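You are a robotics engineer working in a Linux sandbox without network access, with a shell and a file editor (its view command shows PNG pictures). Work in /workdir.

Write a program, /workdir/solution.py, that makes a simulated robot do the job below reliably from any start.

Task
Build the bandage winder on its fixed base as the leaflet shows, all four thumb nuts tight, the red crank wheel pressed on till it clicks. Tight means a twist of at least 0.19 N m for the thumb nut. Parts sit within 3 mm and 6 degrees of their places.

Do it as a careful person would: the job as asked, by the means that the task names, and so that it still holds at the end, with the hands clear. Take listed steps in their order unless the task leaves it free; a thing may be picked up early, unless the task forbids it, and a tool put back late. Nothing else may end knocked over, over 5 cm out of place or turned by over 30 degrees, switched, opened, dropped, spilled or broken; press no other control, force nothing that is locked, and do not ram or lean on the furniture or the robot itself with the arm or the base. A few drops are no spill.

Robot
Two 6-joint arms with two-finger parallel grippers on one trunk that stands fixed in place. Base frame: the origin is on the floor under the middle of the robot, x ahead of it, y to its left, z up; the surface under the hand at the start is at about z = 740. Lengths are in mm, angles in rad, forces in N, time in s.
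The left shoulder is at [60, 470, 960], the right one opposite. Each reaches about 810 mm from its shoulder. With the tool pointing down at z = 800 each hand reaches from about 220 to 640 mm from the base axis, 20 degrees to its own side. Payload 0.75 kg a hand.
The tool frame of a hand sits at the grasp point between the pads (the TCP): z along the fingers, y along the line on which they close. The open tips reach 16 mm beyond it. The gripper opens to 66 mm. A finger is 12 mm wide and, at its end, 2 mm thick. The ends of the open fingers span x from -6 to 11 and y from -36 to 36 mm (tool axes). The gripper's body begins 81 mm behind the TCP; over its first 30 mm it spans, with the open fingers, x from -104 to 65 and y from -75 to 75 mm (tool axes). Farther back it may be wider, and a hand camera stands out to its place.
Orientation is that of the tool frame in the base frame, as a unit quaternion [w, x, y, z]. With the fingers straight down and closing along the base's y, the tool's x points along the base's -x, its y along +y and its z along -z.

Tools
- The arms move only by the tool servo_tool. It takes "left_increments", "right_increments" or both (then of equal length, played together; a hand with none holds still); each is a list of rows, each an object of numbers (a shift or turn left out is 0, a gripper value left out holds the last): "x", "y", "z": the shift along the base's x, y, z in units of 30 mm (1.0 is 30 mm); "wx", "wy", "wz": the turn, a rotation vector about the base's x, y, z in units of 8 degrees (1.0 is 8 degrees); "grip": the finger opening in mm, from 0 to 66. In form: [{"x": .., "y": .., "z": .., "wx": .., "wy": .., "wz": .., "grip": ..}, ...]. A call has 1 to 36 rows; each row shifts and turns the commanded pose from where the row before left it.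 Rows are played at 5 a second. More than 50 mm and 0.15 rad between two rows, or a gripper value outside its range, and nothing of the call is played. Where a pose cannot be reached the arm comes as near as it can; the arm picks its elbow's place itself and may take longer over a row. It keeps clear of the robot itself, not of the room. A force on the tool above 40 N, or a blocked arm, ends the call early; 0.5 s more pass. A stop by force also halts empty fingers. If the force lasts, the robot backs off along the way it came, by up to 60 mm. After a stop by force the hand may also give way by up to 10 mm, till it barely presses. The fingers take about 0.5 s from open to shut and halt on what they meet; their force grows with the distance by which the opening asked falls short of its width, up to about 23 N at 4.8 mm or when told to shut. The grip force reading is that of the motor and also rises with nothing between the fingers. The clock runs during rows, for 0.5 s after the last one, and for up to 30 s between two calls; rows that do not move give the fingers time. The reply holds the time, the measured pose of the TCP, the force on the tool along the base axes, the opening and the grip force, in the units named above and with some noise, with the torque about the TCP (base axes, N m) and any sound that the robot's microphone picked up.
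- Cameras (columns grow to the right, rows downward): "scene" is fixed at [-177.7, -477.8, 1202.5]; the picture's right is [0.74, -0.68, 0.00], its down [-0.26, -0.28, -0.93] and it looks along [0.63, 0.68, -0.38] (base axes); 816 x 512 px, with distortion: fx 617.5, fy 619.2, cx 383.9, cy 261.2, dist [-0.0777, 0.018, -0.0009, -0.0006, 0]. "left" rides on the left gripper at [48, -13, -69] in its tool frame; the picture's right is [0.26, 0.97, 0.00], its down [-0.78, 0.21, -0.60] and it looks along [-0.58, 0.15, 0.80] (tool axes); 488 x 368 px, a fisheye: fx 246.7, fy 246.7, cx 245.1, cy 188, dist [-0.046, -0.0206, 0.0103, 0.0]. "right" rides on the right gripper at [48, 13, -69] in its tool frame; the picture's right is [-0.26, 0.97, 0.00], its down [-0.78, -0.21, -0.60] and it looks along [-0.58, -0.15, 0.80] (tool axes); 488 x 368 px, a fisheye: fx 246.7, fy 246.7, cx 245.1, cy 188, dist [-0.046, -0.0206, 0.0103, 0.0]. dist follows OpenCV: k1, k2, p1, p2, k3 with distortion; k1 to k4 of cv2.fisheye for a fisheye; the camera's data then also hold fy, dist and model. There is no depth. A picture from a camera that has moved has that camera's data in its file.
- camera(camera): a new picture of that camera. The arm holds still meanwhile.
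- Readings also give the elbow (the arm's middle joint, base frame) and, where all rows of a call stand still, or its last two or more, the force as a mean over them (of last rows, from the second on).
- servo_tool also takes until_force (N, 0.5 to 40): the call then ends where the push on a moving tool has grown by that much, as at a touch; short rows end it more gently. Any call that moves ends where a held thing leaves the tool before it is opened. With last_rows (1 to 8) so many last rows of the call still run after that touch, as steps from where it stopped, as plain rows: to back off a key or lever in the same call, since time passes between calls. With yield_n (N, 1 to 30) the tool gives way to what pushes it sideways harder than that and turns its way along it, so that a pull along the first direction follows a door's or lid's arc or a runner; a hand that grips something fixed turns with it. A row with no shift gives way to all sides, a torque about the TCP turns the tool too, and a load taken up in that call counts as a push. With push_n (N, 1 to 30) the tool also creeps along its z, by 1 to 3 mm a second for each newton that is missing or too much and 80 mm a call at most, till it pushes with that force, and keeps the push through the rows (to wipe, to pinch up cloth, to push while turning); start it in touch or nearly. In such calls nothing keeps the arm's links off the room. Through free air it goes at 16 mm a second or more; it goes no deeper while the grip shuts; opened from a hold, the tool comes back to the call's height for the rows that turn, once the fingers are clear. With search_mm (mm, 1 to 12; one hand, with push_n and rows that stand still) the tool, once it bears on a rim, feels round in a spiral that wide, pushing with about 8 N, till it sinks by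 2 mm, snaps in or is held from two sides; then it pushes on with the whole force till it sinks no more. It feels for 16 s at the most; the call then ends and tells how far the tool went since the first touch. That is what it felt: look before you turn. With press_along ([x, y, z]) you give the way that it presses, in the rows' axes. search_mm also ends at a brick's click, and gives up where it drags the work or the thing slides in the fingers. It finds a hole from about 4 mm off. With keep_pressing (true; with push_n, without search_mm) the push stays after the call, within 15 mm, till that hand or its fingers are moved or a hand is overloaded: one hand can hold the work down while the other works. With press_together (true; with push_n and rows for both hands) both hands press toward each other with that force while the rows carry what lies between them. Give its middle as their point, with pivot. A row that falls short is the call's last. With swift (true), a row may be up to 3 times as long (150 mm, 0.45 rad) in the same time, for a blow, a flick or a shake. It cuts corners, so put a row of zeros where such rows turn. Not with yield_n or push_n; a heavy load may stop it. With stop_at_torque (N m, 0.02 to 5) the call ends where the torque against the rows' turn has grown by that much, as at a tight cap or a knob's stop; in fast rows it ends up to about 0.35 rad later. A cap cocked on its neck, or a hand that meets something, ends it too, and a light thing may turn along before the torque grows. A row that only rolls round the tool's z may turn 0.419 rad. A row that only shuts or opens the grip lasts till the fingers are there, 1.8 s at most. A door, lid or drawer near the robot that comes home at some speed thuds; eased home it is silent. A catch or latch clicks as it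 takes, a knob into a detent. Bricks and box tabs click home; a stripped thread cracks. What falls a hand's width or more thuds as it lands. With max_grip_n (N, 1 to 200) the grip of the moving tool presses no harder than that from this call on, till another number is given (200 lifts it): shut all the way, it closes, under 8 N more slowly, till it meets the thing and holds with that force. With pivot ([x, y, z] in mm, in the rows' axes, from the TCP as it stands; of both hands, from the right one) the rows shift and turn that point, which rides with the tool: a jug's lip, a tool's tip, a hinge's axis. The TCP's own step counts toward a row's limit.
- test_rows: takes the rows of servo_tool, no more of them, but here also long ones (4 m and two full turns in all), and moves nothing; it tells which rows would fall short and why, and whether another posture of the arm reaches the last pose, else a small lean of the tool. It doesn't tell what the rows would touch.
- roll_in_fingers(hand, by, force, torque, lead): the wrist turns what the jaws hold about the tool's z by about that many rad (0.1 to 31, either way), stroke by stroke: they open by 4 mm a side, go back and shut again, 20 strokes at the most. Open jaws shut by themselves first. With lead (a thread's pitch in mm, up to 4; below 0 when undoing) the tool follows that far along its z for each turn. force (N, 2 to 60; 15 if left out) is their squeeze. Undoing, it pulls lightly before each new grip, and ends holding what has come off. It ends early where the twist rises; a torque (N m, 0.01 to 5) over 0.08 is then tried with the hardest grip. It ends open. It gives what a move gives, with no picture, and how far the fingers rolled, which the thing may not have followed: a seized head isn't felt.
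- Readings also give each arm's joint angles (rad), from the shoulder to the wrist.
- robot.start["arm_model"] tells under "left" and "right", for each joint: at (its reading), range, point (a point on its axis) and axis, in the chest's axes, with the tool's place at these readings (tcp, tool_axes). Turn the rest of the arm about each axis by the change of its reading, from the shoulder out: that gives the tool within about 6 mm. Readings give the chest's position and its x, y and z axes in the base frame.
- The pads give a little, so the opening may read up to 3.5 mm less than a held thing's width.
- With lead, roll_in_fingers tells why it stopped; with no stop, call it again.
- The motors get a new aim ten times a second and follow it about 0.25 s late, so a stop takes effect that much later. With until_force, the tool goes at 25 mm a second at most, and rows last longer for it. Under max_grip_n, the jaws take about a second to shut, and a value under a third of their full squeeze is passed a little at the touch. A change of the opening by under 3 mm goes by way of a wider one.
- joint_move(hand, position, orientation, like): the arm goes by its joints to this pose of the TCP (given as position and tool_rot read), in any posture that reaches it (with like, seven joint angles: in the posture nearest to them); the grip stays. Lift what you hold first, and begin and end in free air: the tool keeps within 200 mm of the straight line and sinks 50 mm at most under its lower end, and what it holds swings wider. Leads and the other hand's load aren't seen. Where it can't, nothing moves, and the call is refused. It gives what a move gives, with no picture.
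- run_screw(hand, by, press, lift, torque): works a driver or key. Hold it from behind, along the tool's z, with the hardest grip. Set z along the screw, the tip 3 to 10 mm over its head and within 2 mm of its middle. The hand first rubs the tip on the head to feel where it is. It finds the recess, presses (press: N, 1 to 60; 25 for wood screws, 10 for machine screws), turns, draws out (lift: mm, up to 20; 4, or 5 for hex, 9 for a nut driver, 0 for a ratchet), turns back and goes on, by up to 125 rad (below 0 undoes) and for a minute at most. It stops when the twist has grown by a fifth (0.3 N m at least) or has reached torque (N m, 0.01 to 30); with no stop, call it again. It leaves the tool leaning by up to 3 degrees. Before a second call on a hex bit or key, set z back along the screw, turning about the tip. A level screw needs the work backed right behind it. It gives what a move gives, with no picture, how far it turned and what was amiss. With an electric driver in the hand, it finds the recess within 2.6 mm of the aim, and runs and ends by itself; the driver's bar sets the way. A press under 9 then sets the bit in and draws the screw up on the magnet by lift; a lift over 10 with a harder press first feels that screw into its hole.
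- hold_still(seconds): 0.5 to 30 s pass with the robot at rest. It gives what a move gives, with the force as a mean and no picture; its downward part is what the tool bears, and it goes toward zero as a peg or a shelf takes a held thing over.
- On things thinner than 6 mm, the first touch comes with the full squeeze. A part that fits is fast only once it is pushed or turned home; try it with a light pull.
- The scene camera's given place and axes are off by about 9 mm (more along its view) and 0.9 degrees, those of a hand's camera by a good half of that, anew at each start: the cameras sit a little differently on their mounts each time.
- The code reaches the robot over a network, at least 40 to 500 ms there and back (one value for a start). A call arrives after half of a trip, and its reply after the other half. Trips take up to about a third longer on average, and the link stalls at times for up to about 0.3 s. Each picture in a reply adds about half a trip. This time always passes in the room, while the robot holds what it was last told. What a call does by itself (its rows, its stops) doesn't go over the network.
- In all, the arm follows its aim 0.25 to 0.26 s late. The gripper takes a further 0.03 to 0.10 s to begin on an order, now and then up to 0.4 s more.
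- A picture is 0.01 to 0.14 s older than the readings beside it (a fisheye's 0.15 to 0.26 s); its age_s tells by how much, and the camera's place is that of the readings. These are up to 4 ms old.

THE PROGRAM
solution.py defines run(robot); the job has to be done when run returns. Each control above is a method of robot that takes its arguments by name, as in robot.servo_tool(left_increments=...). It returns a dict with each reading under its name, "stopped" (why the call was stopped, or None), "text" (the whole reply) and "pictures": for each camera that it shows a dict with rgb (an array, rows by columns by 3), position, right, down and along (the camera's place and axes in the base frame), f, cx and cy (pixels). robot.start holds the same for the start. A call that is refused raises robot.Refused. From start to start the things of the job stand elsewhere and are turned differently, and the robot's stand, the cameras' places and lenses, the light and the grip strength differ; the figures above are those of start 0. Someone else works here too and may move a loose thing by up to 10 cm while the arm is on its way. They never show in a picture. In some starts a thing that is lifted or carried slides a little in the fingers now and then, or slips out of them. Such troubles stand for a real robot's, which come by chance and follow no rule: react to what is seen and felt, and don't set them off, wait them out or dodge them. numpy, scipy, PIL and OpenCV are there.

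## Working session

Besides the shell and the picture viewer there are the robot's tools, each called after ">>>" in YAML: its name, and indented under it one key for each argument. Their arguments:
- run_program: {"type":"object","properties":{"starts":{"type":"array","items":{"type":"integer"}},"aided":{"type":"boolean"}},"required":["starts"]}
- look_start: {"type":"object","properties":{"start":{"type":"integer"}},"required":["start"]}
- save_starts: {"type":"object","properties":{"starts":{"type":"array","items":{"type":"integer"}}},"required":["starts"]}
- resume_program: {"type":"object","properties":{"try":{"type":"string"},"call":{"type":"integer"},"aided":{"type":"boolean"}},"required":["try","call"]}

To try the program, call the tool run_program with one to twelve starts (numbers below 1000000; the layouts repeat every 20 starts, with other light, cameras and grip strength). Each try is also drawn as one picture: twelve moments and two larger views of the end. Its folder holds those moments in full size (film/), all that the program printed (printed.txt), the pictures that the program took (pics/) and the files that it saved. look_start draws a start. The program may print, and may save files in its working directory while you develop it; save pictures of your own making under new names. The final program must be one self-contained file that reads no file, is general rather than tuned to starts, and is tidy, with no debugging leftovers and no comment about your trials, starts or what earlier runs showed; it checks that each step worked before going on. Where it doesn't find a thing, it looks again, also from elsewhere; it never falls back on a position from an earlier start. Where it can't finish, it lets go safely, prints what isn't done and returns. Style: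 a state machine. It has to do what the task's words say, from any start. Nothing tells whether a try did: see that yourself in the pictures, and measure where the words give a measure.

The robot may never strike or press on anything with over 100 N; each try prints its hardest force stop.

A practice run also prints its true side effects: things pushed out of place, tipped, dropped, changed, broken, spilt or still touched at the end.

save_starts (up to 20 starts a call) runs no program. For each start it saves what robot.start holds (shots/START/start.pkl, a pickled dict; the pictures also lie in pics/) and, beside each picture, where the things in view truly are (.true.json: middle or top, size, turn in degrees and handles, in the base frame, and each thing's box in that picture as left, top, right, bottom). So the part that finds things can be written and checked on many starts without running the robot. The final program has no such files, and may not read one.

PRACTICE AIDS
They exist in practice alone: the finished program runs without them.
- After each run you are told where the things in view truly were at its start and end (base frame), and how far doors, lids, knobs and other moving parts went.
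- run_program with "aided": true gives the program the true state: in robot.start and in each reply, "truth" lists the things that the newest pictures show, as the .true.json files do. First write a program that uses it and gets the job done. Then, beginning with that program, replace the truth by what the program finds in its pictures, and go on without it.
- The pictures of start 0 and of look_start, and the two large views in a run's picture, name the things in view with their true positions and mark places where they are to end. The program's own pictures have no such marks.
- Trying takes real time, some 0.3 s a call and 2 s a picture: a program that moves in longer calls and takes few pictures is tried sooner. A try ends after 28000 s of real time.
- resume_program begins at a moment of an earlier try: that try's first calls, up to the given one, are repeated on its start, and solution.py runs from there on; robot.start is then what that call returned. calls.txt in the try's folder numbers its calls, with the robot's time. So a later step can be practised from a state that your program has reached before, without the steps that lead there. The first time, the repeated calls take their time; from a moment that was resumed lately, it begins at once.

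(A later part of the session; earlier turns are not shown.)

```bash
cd /workdir && wc -l src/*.py dev/*.py && cat src/a_geometry.py src/b_models.py
```

```text
   277 src/a_geometry.py
    89 src/b_models.py
   278 src/c_vision.py
   241 src/d_arm.py
   298 src/e_world.py
   200 src/f_plan.py
   281 src/g_job.py
    14 dev/base.py
    26 dev/cam.py
    11 dev/crop.py
    11 dev/e1.py
    36 dev/e2.py
    29 dev/e3.py
     7 dev/ed.py
    41 dev/harness.py
    31 dev/lib0.py
    22 dev/lib1.py
    10 dev/mont.py
    44 dev/shapes.py
    96 dev/tools.py
    17 dev/x1.py
    23 dev/x2.py
    17 dev/x3.py
    14 dev/x4.py
    24 dev/x5.py
     3 dev/x6.py
    54 dev/x7.py
    13 dev/x8.py
  2207 total
"""Builds the bandage winder on its fixed base with two soft arms and their hand cameras.

Lengths are in mm.  A pose is a 4 x 4 matrix.  The motors' readings miss the true hand by several
degrees, so every step is steered by fitting solid models of the parts to the hand pictures.
"""
import functools
import itertools
from collections import namedtuple
from types import SimpleNamespace

import cv2
import numpy as np
from scipy.ndimage import find_objects
from scipy.spatial import ConvexHull
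from scipy.spatial.transform import Rotation

# ---------------------------------------------------------------------------------------------
# Poses
# ---------------------------------------------------------------------------------------------
DEG = np.pi / 180


def pose(position=(0, 0, 0), rotation=None):
    T = np.eye(4)
    T[:3, 3] = position
    if rotation is not None:
        T[:3, :3] = rotation
    return T


def shift(x=0.0, y=0.0, z=0.0):
    return pose((x, y, z))


def rotation(vector):
    return cv2.Rodrigues(np.asarray(vector, float))[0]


def rotation_vector(R):
    return Rotation.from_matrix(R[:3, :3]).as_rotvec()


def spin(axis, angles):
    """The turn about an axis by an angle in rad, or one turn for each of many angles."""
    i, j = (("xyz".index(axis) + k) % 3 for k in (1, 2))
    T = np.tile(np.eye(4), np.shape(angles) + (1, 1))
    T[..., i, i] = T[..., j, j] = np.cos(angles)
    T[..., j, i], T[..., i, j] = np.sin(angles), -np.sin(angles)
    return T


def turn(axis, degrees):
    return spin(axis, np.asarray(degrees) * DEG)


def twist(x):
    """The pose of a small motion: a shift x[:3] and a rotation vector x[3:]."""
    return pose(x[:3], rotation(x[3:6]))


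def adjoint(T):
    """Takes a twist in the frame T to the outer frame."""
    R, (x, y, z) = T[:3, :3], T[:3, 3]
    return np.block([[R, np.array([[0, -z, y], [z, 0, -x], [-y, x, 0]]) @ R], [np.zeros((3, 3)), R]])


def inv(T):
    return np.linalg.inv(T)


def apply(T, points):
    """Points moved by a pose, or by each of many poses."""
    return np.asarray(points, float) @ np.swapaxes(T[..., :3, :3], -1, -2) + (T[:3, 3] if T.ndim == 2 else T[:, None, :3, 3])


def gap(A, B):
    """What takes A to B: the shift of the origin and the rotation vector, both in outer axes."""
    return np.r_[B[:3, 3] - A[:3, 3], rotation_vector(B[:3, :3] @ A[:3, :3].T)]


def moved(T, step):
    """The inverse of gap: moved(A, gap(A, B)) is B."""
    return pose(T[:3, 3] + step[:3], rotation(step[3:]) @ T[:3, :3])


def heading(T):
    return np.arctan2(T[1, 0], T[0, 0]) / DEG


def flat(x, y, z, yaw=0.0):
    return shift(x, y, z) @ turn("z", yaw)


def norm(v):
    return float(np.linalg.norm(v))


def wrap(degrees, period=360.0):
    return (degrees + period / 2) % period - period / 2


def ramp(x, low, high):
    """0 at low, 1 at high."""
    return np.clip((x - low) / (high - low), 0, 1)


def sigmas(mm, degrees):
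    """Standard deviations of a twist."""
    return np.r_[np.ones(3) * mm, np.ones(3) * np.asarray(degrees) * DEG]


def on_table(mm, degrees):
    return sigmas((mm, mm, 0), (0, 0, degrees))


DOWN = turn("y", 180)       # the tool pointing down, its camera toward the robot


# ---------------------------------------------------------------------------------------------
# Solid models: unions of convex solids, each of one material
# ---------------------------------------------------------------------------------------------
MATERIALS = ("other", "brown", "label", "steel", "blue", "wood", "brass", "cream", "red", "black",
             "finger", "hole")
MATERIAL = {name: i for i, name in enumerate(MATERIALS)}
GLOSSY = [MATERIAL[name] for name in ("brown", "blue", "wood")]     # these mirror at a glancing angle


class Solid:
    def __init__(self, points, material):
        self.points = np.asarray(points, float)
        self.material = MATERIAL[material]
        hull = ConvexHull(self.points)
        self.planes = hull.equations[np.unique(hull.equations.round(5) + 0.0, axis=0, return_index=True)[1]]
        edges, faces = [], []
        for i, (corners, neighbours) in enumerate(zip(hull.simplices, hull.neighbors)):
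            for k, j in enumerate(neighbours):
                if j > i and hull.equations[i, :3] @ hull.equations[j, :3] < 0.9999:
                    edges.append(np.delete(corners, k))
                    faces.append(hull.equations[[i, j]])
        self.edges, self.faces = np.array(edges), np.array(faces)
        self.triangles = self.points[hull.simplices]

    def skin(self, spacing):
        """Points all over the surface."""
        points = [self.points]
        for corners in self.triangles:
            n = int(np.linalg.norm(corners - np.roll(corners, 1, axis=0), axis=1).max() / spacing) + 1
            points.append(np.array([(i, j, n - i - j) for i in range(n + 1) for j in range(n + 1 - i)]) @ corners / n)
        return np.vstack(points)


def box(xs, ys, zs, material):
    return Solid(list(itertools.product(xs, ys, zs)), material)


def rod(axis, span, radius, material, at=(0, 0), sides=16):
    """A prism along an axis; at is its middle in the two other axes, radius may differ by end."""
    angles = (np.arange(sides) + 0.5) * 2 * np.pi / sides
    ring = np.c_[np.cos(angles), np.sin(angles)] * 2 / (1 + np.cos(np.pi / sides))
    ends = zip(span, np.ones(2) * radius)
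    return Solid(np.vstack([np.insert(ring * r + at, "xyz".index(axis), s, axis=1) for s, r in ends]), material)


class Model:
    def __init__(self, *solids):
        self.solids = solids
        first = np.cumsum([0] + [len(s.points) for s in solids])
        self.points = np.vstack([s.points for s in solids])
        self.edges = np.vstack([s.edges + k for s, k in zip(solids, first)])
        self.faces = np.vstack([s.faces for s in solids])
        self.edge_material = np.concatenate([[s.material] * len(s.edges) for s in solids])
        self.sharp = np.sum(self.faces[:, 0, :3] * self.faces[:, 1, :3], axis=1) < 0.6
        self.middles = np.array([s.points.mean(axis=0) for s in solids])
        self.radii = np.array([np.linalg.norm(s.points - m, axis=1).max() for s, m in zip(solids, self.middles)])
        self.middle = (self.points.min(axis=0) + self.points.max(axis=0)) / 2
        self.radius = np.linalg.norm(self.points - self.middle, axis=1).max()
        self.underside = self.points[:, 2].min()
        skin = np.vstack([s.skin(7) for s in solids])
        self.skin = skin[np.unique(np.rint(skin / 6), axis=0, return_index=True)[1]]

    def cast(self, origin, rays):
        """Distance, material and normal where rays from origin (model axes) first meet the model."""
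        depth = np.full(len(rays), np.inf)
        material = np.zeros(len(rays), int)
        normal = np.zeros((len(rays), 3))
        to_middle = self.middles - origin
        near = np.sum(to_middle ** 2, axis=1) - (rays @ to_middle.T) ** 2 < self.radii ** 2
        for solid, chosen in zip(self.solids, near.T):
            index = np.flatnonzero(chosen)
            if not len(index):
                continue
            slope = rays[index] @ solid.planes[:, :3].T
            t = -(solid.planes[:, :3] @ origin + solid.planes[:, 3]) / np.where(slope == 0, 1e-12, slope)
            entering = np.where(slope < 0, t, -np.inf)
            face = entering.argmax(axis=1)
            enter = entering.max(axis=1)
            hit = (enter < np.where(slope >= 0, t, np.inf).min(axis=1)) & (enter > 0) & (enter < depth[index])
            index = index[hit]
            depth[index], material[index], normal[index] = enter[hit], solid.material, solid.planes[face[hit], :3]
        return depth, material, normal


# ---------------------------------------------------------------------------------------------
# What is believed of all poses: a Kalman filter over a tree of frames
# ---------------------------------------------------------------------------------------------
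class Belief:
    """Unknowns of unit scale with their covariance.  Each Frame owns six of them."""

    def __init__(self):
        self.x, self.P, self.stamp = np.zeros(0), np.zeros((0, 0)), 0

    def claim(self):
        count = len(self.x)
        self.x, self.P = np.pad(self.x, (0, 6)), np.pad(self.P, (0, 6))
        self.P[count:, count:] = np.eye(6)
        return slice(count, count + 6)

    def set(self, x):
        self.x = x
        self.stamp += 1

    def forget(self, slots, keep=0.0):
        factor = np.ones(len(self.x))
        factor[slots] = keep
        self.P = self.P * np.outer(factor, factor) + np.diag(1 - factor ** 2)
        self.set(self.x * factor)

    def align(self, a, b):
        """Makes the likeliest change that brings two frames together."""
        start = self.x
        for _ in range(4):
            slopes = adjoint(inv(shift(*a.T[:3, 3]))) @ (a.slopes() - b.slopes())
            gain = self.P @ slopes.T @ inv(slopes @ self.P @ slopes.T + np.diag(sigmas(0.2, 0.1) ** 2))
            self.set(start + gain @ (gap(a.T, b.T) + slopes @ (self.x - start)))


class Frame:
    """A pose in a parent frame, uncertain by a twist; with a model, it is a body."""

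    def __init__(self, belief, model=None):
        self.belief, self.model, self.slots = belief, model, belief.claim()
        self.put(None, np.eye(4))

    def put(self, parent, T, sigma=np.zeros(6), about=None):
        """Sets the pose anew.  The twist acts in the frame about, which is T if left out."""
        self.parent, self.sigma, self.about = parent, sigma, T if about is None else about
        self.rest, self.stamp = inv(self.about) @ T, None
        self.belief.forget(self.slots)
        return self

    @property
    def offset(self):
        return self.belief.x[self.slots] * self.sigma

    @property
    def local(self):
        return self.about @ twist(self.offset) @ self.rest

    @property
    def T(self):
        if self.stamp != self.belief.stamp:
            self.stamp, self.kept = self.belief.stamp, self.parent.T @ self.local if self.parent else self.local
        return self.kept

    def own_slopes(self):
        return adjoint(self.T @ inv(self.rest))

    def slopes(self):
        """The twist of this frame, about the base frame's origin, for each unknown."""
        slopes = self.parent.slopes() if self.parent else np.zeros((6, len(self.belief.x)))
        slopes[:, self.slots] = self.own_slopes() * self.sigma
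        return slopes

    def spread(self):
        """Standard deviations of the origin and of the turn."""
        slopes = adjoint(inv(shift(*self.T[:3, 3]))) @ self.slopes()
        return np.sqrt(np.abs(np.sum(slopes @ self.belief.P * slopes, axis=1)))


# ---------------------------------------------------------------------------------------------
# The kit.  Origins lie in the middle of the underside; rollers and spindle have theirs on the axis.
# ---------------------------------------------------------------------------------------------
TABLE = 740.0
PLATE_HEIGHT = 18.0
STUD_PLACE, STUD_HEIGHT = 70.0, 77.5
CHEEK_HEIGHT, BAR_HEIGHT, NUT_HEIGHT = 56.0, 12.0, 16.0
ROLLER_SLOTS = ((-24.0, 24.0), (-48.0, 42.0), (0.0, 42.0))      # x and floor, in the leaflet's order
NOTCH_X, NOTCH_FLOOR = 37.0, 36.0
SPINDLE_HEIGHT, SPINDLE_TIP, SPINDLE_STOP = 49.0, -103.7, -88.0
WHEEL_THICKNESS = 19.0
RACK_NOTCHES, RACK_AXIS = (-60.0, -20.0, 20.0, 60.0), dict(roller=20.0, spindle=21.0)
BOTH = (-1, 1)
PAD = np.array([3.8, 0.0, 10.0])        # in the tool's axes, the middle of the patch that the fingers touch with


def holes(top):
    return [rod("z", (top - 1, top + 0.1), 3.35, "hole", (a * STUD_PLACE, 0), 12) for a in BOTH]


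def cheek_solids():
    ys, top = (-7.87, 7.87), CHEEK_HEIGHT - 0.1
    cuts = sorted([(x, 4.55, floor) for x, floor in ROLLER_SLOTS] + [(NOTCH_X, 11.6, NOTCH_FLOOR)])
    for x, half, floor in cuts:
        yield box((x - half, x + half), ys, (0.1, floor - 0.1), "blue")
    xs = [-82.9] + [x + a * half for x, half, _ in cuts for a in BOTH] + [82.9]
    for a, b in zip(xs[::2], xs[1::2]):
        bevelled = [(a + 1.5 * (a > xs[0]), top), (b - 1.5 * (b < xs[-1]), top)]
        yield Solid([(x, y, z) for x, z in [*itertools.product((a, b), (0.1, top - 1.1)), *bevelled] for y in ys], "blue")
    yield from holes(top)


def bearing_solids():
    yield box((-11, 11), (-11.4, 11.4), (0.1, 8), "brass")
    for a in BOTH:
        yield box((a * 5.5, a * 11), (-11.4, 11.4), (0.1, 19.2), "brass")
        for b in BOTH:
            yield box((a * 5.5, a * 15.9), (b * 8.5, b * 11.4), (0.1, 19.2), "brass")


def rack_solids():
    yield box((-17, 17), (-70, 70), (0, 3), "wood")
    for b in BOTH:
        ys = (b * 65.2, b * 74.8)
        yield box((-74.7, 74.7), ys, (0, 15.7), "wood")
        for x, a in itertools.product(RACK_NOTCHES, BOTH):
            yield box((x + a * 6, x + a * 11.8), ys, (15, 21.7), "wood")


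def finger_solids(s):
    waist = [(15, s * 4.3, -30), (-16.7, s * 4.3, -30), (18.6, s * 20.8, -30), (-9, s * 20.8, -30)]
    root = [(26, s * 6, -38), (26, s * 40, -38), (31, s * 9, -55), (31, s * 42, -55), (-27, s * 7, -47),
            (24, s * 8, -81), (-34, s * 8, -81), (24, s * 42, -81), (-25, s * 42, -81)]
    tip = [(x, y, 16) for x in (9.3, -0.6) for y in (0, s * 1.7)]
    return Solid(tip + waist, "finger"), Solid(waist + root, "finger")


def gripper_solids(s):
    yield box((-22, 20), (-55, 55), (-95, -72), "finger")
    yield box((-27, 20), (-26, 26), (-128, -93), "finger")
    yield box((-28, 28), (-28, 28), (-215, -128), "finger")
    yield box((43, 65), (s * 6, s * 24), (-89, -67), "finger")
    yield box((20, 45), (s * 10, s * 20), (-86, -78), "finger")
    for corners in (((-95, -94), (-105, -116), (-60, -136), (-49, -112)), ((-25, -108), (-55, -116), (-55, -134), (-25, -130))):
        yield Solid([(x, b * 22, z) for x, z in corners for b in BOTH], "finger")


PLATE = Model(box((-94.75, 94.75), (-99.75, 99.75), (0.5 - PLATE_HEIGHT, 0), "brown"),
              box((-89.2, -70.9), (-50.2, 50.2), (-1, 0.2), "label"),
              *[rod("z", (-1, 0.3), 3.85, "steel", (a * 45.4, b * 90.6), 12) for a in BOTH for b in BOTH],
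              *[rod("z", (0, STUD_HEIGHT - 0.5), 2.9, "steel", (a * STUD_PLACE, b * STUD_PLACE), 12)
                for a in BOTH for b in BOTH])
FINGERS = {s: Model(*finger_solids(s)) for s in BOTH}
GRIPPER = {"left": Model(*gripper_solids(-1)), "right": Model(*gripper_solids(1))}
MODELS = dict(
    plate=PLATE,
    rack=Model(*rack_solids()),
    cheek=Model(*cheek_solids()),
    bar=Model(box((-82.9, 82.9), (-7.9, 7.9), (0.1, 11.95), "wood"), *holes(11.95)),
    bearing=Model(*bearing_solids()),
    nut=Model(rod("z", (0.1, 15.85), 12.3, "black", sides=20)),
    roller=Model(rod("y", (-60, 60), 6.9, "cream"), rod("y", (-76.9, 76.9), 3.85, "steel")),
    spindle=Model(rod("y", (-54.5, 54.5), 7.3, "steel"), rod("y", (-84.5, 83.6), 5, "steel"),
                  *[rod("y", (a * 54.5, a * 57.5), 8.8, "steel") for a in BOTH],
                  rod("y", (-84.5, SPINDLE_STOP), 6.85, "steel"), rod("y", (SPINDLE_STOP, SPINDLE_TIP), 3.8, "steel")),
    wheel=Model(rod("z", (0.1, WHEEL_THICKNESS), 25.9, "red", sides=24),
                rod("z", (WHEEL_THICKNESS - 1, 44), 5.6, "black", (16.8, 0))))
```

```bash
cd /workdir && cat src/g_job.py
```

```text
# ---------------------------------------------------------------------------------------------
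# The job
# ---------------------------------------------------------------------------------------------
def view(x, y, z, yaw=0.0, tilt=0.0):
    return flat(x, y, z, yaw) @ turn("y", -tilt) @ DOWN


VIEWS = ([("left", view(*spec)) for spec in ((300, 90, 1010, -10), (410, 170, 1030, -15), (540, 340, 1000, 0),
                                             (420, 370, 1040, 0), (290, 380, 1050, 5))]
         + [("right", view(*spec)) for spec in ((300, -20, 1010, 20), (430, -110, 1020, 20), (530, -230, 1000, 10),
                                                (420, -280, 1040, 0), (290, -260, 1050, 0))])
PARKED = dict(left=view(250, 430, 1000), right=view(250, -430, 1000))

# seat is the part's pose on the plate, and depth is how far it sinks into it along the seat's z.
Step = namedtuple("Step", "name kind seat depth")
SIDES = (("left", STUD_PLACE), ("right", -STUD_PLACE))
NUT_LEVEL = CHEEK_HEIGHT + BAR_HEIGHT
STEPS = (
    [Step(f"{side} cheek", "cheek", shift(y=y), STUD_HEIGHT) for side, y in SIDES]
    + [Step(f"roller {i + 1}", "roller", shift(x, 0, floor + 3.85), CHEEK_HEIGHT - floor) for i, (x, floor) in enumerate(ROLLER_SLOTS)]
    + [Step(f"{side} bearing", "bearing", shift(NOTCH_X, y, NOTCH_FLOOR), CHEEK_HEIGHT - NOTCH_FLOOR) for side, y in SIDES]
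    + [Step("spindle", "spindle", shift(NOTCH_X, 0, SPINDLE_HEIGHT), 11.0)]
    + [Step(f"{side} clamp bar", "bar", shift(0, y, CHEEK_HEIGHT), STUD_HEIGHT - CHEEK_HEIGHT) for side, y in SIDES]
    + [Step(f"{end} {side} nut", "nut", shift(x, y, NUT_LEVEL), STUD_HEIGHT - NUT_LEVEL)
       for end, x in (("far", STUD_PLACE), ("near", -STUD_PLACE)) for side, y in SIDES[::-1]]
    + [Step("crank wheel", "wheel", shift(NOTCH_X, SPINDLE_STOP, SPINDLE_HEIGHT) @ turn("x", 90), SPINDLE_STOP - SPINDLE_TIP)])


class Job:
    """Each state is a method that returns the name of the next one."""

    def __init__(self, robot):
        self.world = World(robot)
        self.todo, self.failures = list(STEPS), 0
        self.arm = self.part = self.planner = self.route = self.place = None
        self.parked = set()

    # Helpers -----------------------------------------------------------------------------------
    @property
    def step(self):
        return self.todo[0]

    @property
    def handling(self):
        return HANDLING[self.step.kind]

    def use(self, arm):
        """Takes the other arm out of the way."""
        for other in self.world.arms:
            if other is not arm and other not in self.parked:
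                other.travel(PARKED[other.side])
                self.parked.add(other)
        self.parked.discard(arm)
        self.arm = arm

    def look_from(self, arm, T):
        self.use(arm)
        arm.travel(T)
        return self.world.look(arm)

    def holding(self, height, offset=np.eye(4)):
        """The hand's pose that has the held part at a height over its seat."""
        return self.world.plate.T @ self.place @ shift(z=height) @ offset @ inv(self.part.local)

    def feet(self):
        """How far the part's feet are from their places, in the seat's axes."""
        return apply(inv(self.world.plate.T @ self.place) @ self.part.T, self.handling.feet) - self.handling.feet

    def look_at_load(self):
        fit = self.world.look(self.arm, search=False)
        note("  look", fit.match(self.part), fit.match(self.world.plate), self.arm.width, self.feet().ravel() if self.place is not None else "")
        if (fit.match(self.part) < 0.2 and self.place is not None) or self.arm.width < self.handling.width - 5:
            raise Trouble(f"the {self.part.kind} is not in the fingers as it should be")

    def hover(self, height):
        """Moves the part over its seat, and again while friction leaves it off to a side."""
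        for _ in range(3):
            self.arm.move(self.holding(height), 8)
            note("  hover", self.feet().ravel())
            if np.abs(self.feet()[:, :2]).max() < 0.9:
                break

    def rub(self, height, radius, yaw):
        """Rubs the held part in widening circles, so that it finds its way in."""
        rows = np.arange(1, 33)
        sizes = np.minimum(rows / 26, (33 - rows) / 5)
        offsets = [flat(radius * size * np.cos(row * np.pi / 4), radius * size * np.sin(row * np.pi / 4), 0,
                        yaw * size * np.sin(row * 0.4 * np.pi)) for row, size in zip(rows, sizes)]
        joints = self.arm.joints(self.holding(height, np.array(offsets + offsets[-1:] * 2)))
        if self.step.kind == "wheel":
            self.arm.push(joints)
        else:
            self.arm.send(joints + self.arm.BAND * (0, 1, 0, 0, 0, 0))
        note("  rubbed", self.feet().ravel())

    def let_go(self):
        self.arm.grip(self.handling.width + RELEASE_GAP)
        self.arm.load = None

    # States: finding things --------------------------------------------------------------------
    def survey(self):
        """Looks over the table.  The plate has to be found before other things can be placed."""
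        world, views, pictures = self.world, list(VIEWS), []
        for count, (side, T) in enumerate(views):
            picture = self.look_from(getattr(world, side), T).picture
            if world.plate.state != "unseen":
                picture.camera = SimpleNamespace(T=picture.T)
                pictures.append(picture)
            elif count < len(VIEWS):
                views.insert(max(len(views) - 5, count + 2), (side, shift(30, 0, 10) @ T))
        if world.plate.state == "unseen":
            raise Trouble("the base was not found")
        world.map_strangers(pictures)
        note("unseen", [p.kind for p in world.parts if p.state == "unseen"], world.plate.T[:2, 3])
        return "choose"

    def search(self):
        """Looks for a missing part from other places, first where such a part was last seen."""
        world, kind = self.world, self.step.kind
        last = min(world.of(kind, "unseen"), key=lambda part: norm(part.T[:2, 3] - self.arm.T[:2, 3])).T[:3, 3]
        views = [(getattr(world, side), shift(20, 25 - 50 * (self.failures % 2), -45) @ T) for side, T in VIEWS]
        views.sort(key=lambda view: norm(view[1][:2, 3] + (40, 0) - last[:2]))
        for arm, T in [vantage(world, last, 90 * self.failures + yaw) for yaw in (0, 180) if last.any()] + views:
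            self.look_from(arm, T)
            if world.of(kind, "loose"):
                return "choose"
        world.decoys.clear()
        raise Trouble(f"no {kind} was found")

    # States: taking a part ---------------------------------------------------------------------
    def choose(self):
        if not self.todo:
            return "inspect"
        world, step = self.world, self.step
        planners = [Planner(world, part, world.plate.T @ step.seat, step.depth) for part in world.of(step.kind, "loose")]
        if not planners:
            return "search"
        self.route, self.planner = best_route(planners)
        note("route", step.name, self.route.cost, self.route.arm.side, self.route.direct, self.route.skewed, self.route.goal[:3, 3], self.route.goal[:3, 2])
        if not np.isfinite(self.route.cost):
            raise Trouble(f"no grasp reaches a {step.kind}")
        self.part, self.place = self.planner.part, None
        self.use(self.route.arm)
        return "pick"

    def pick(self):
        world, arm, part, goal = self.world, self.arm, self.part, self.route.goal
        width, planned = self.handling.width, part.T
        arm.travel(backed(goal, 70), grip=self.route.opening)
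        picture = world.look(arm, search=False).picture
        before = part.T
        world.identify(arm, picture, part, [before], on_table(3, 6), 0.72)
        if part.state != "loose":
            world.decoys.append((part.kind, before[:2, 3]))
        world.search(arm, picture)
        change = gap(planned, part.T)
        note("  seen", part.state, change / sigmas(1, 1))
        symmetric = len(self.handling.lying) == len(ALL_TURNS)
        if part.state != "loose" or norm(change[:3]) > 12 or (norm(change[3:]) > 15 * DEG and not symmetric):
            raise Trouble(f"the {part.kind} is not where it was")
        relative = inv(part.T) @ shift(*change[:3]) @ goal if symmetric else inv(planned) @ goal
        arm.move(backed(part.T @ relative, 24), 15)
        fit = world.look(arm, search=False)
        note("  near", fit.match(part), gap(arm.T, backed(part.T @ relative, 24)) / sigmas(1, 1))
        if part.state != "loose" or fit.match(part) < 0.3:
            raise Trouble(f"the {part.kind} is not where it was")
        arm.move(backed(part.T @ relative, 7), 8)
        arm.push(arm.line(part.T @ relative, 4))
        note("  at", gap(arm.T, part.T @ relative) / sigmas(1, 1))
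        arm.grip(0)
        note("  width", arm.width, arm.reply[arm.side + "_grip_force"])
        if not width - 4.5 < arm.width < (self.route.opening - 1 if self.route.skewed else width + 1.5):
            raise Trouble(f"the fingers missed the {part.kind}")
        slip = inv(shift(*PAD)) @ inv(arm.T) @ part.T @ relative @ shift(*PAD)
        slip = shift(*PAD) @ twist(gap(np.eye(4), slip) * (1, 0, 1, 0, 1, 0)) @ shift(*-PAD)
        part.hold(arm, slip @ inv(relative if part.kind == "wheel" else self.route.grasp))
        part.unturned = slip @ inv(relative) if self.route.skewed and len(self.handling.lying) == 1 else None
        arm.move(shift(z=30) @ arm.T, 8)
        return "carry" if self.route.direct else "stop_over"

    def stop_over(self):
        """Puts the part down where a better grasp can take it."""
        arm, part = self.arm, self.part
        self.place = None
        cost, place = self.planner.stopover(arm, inv(part.local))
        note("stopover", cost, place[:3, 3], heading(place))
        arm.travel(shift(z=25) @ place @ inv(part.local))
        self.look_at_load()
        arm.move(shift(z=7) @ place @ inv(part.local), 8)
        arm.push(arm.line(shift(z=-3) @ place @ inv(part.local), 4))
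        note("  down", gap(part.T, place) / sigmas(1, 1))
        self.let_go()
        part.put_down(on_table(2, 2))
        arm.move(backed(arm.T, 50))
        self.world.look(arm)
        return "choose"

    # States: putting a part in -----------------------------------------------------------------
    def carry(self):
        arm, step = self.arm, self.step
        costs = self.planner.seating(arm, inv(self.part.local)[None])[0]
        note("  seating", costs.min())
        self.place = step.seat @ self.handling.seated[costs.argmin()]
        if step.kind == "nut":
            self.yaws = self.planner.stroke(arm, inv(self.part.local))
            note("  yaws", self.yaws[[0, -1]])
            self.place = step.seat @ turn("z", self.yaws[0])
        arm.travel(self.holding(max(step.depth + 24, STUD_HEIGHT + 20 - step.seat[2, 3])))
        self.look_at_load()
        return dict(nut="start_nut", wheel="press_wheel").get(step.kind, "insert")

    def insert(self):
        """Lowers the part onto its seat and feels for the way in."""
        arm, depth = self.arm, self.step.depth

        def entered():
            return self.feet()[:, 2].max() < depth - 2.5

        for _ in range(4):
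            arm.move(self.holding(depth + 11), 8)
            self.look_at_load()
            self.hover(depth + 5)
            arm.push(arm.line(self.holding(depth - 6), 3))
            note("  down", self.feet().ravel())
            for rubbed in range(3):
                if rubbed or not entered():
                    self.rub(depth - 6, 4, 2)
                self.look_at_load()
                if entered():
                    return "push_home"
            arm.push(arm.line(shift(*12 * self.planner.seat[:3, 2]) @ arm.T, 5))
        raise Trouble(f"the {self.step.name} does not go in")

    def push_home(self):
        """Pushes in short stages, so that a part that binds is not forced but wiggled."""
        arm, overshoots = self.arm, [5, 5, 8, 8, 11]
        while overshoots:
            aim = max(self.feet()[:, 2].mean() - 18, -3)
            arm.push(arm.line(self.holding(aim), 6))
            note("  home", self.feet().ravel(), arm.force)
            height = self.feet()[:, 2].max()
            if height > max(aim + 7, 1.5):
                self.rub(max(height - 12, -overshoots[0]), 2, 1)
            elif aim > 0:
                continue
            overshoots.pop(0)
            self.look_at_load()
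            if self.feet()[:, 2].max() < 2:
                return "release"
        raise Trouble(f"the {self.step.name} does not go home")

    def release(self):
        world, arm, part = self.world, self.arm, self.part
        self.let_go()
        part.mount(world.plate, self.place)
        arm.move(backed(arm.T, 50), 10)
        fit = world.look(arm)
        note("  mounted", fit.match(part), fit.share(part), fit.match(world.plate), self.feet().ravel())
        if fit.match(part) < 0.3 or np.abs(self.feet()).max() > 2.8:
            part.state = "unseen"
            raise Trouble(f"the {self.step.name} is not in its place")
        self.todo.pop(0)
        self.failures = 0
        return "choose"

    # States: trouble and the end ---------------------------------------------------------------
    def recover(self):
        """Finds out whether the hand still holds its part, and gets clear."""
        arm, part = self.arm, self.arm.load
        if part and arm.width > self.handling.width - 5:
            arm.move(shift(z=30) @ arm.T, 8)
            return "stop_over"
        if part:
            part.put_down(on_table(5, 5))
            part.state, arm.load = "unseen", None
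        arm.grip(max(arm.width + 6, self.handling.width + RELEASE_GAP))
        arm.move(backed(arm.T, 40), 10)
        self.world.look(arm)
        return "choose"
```

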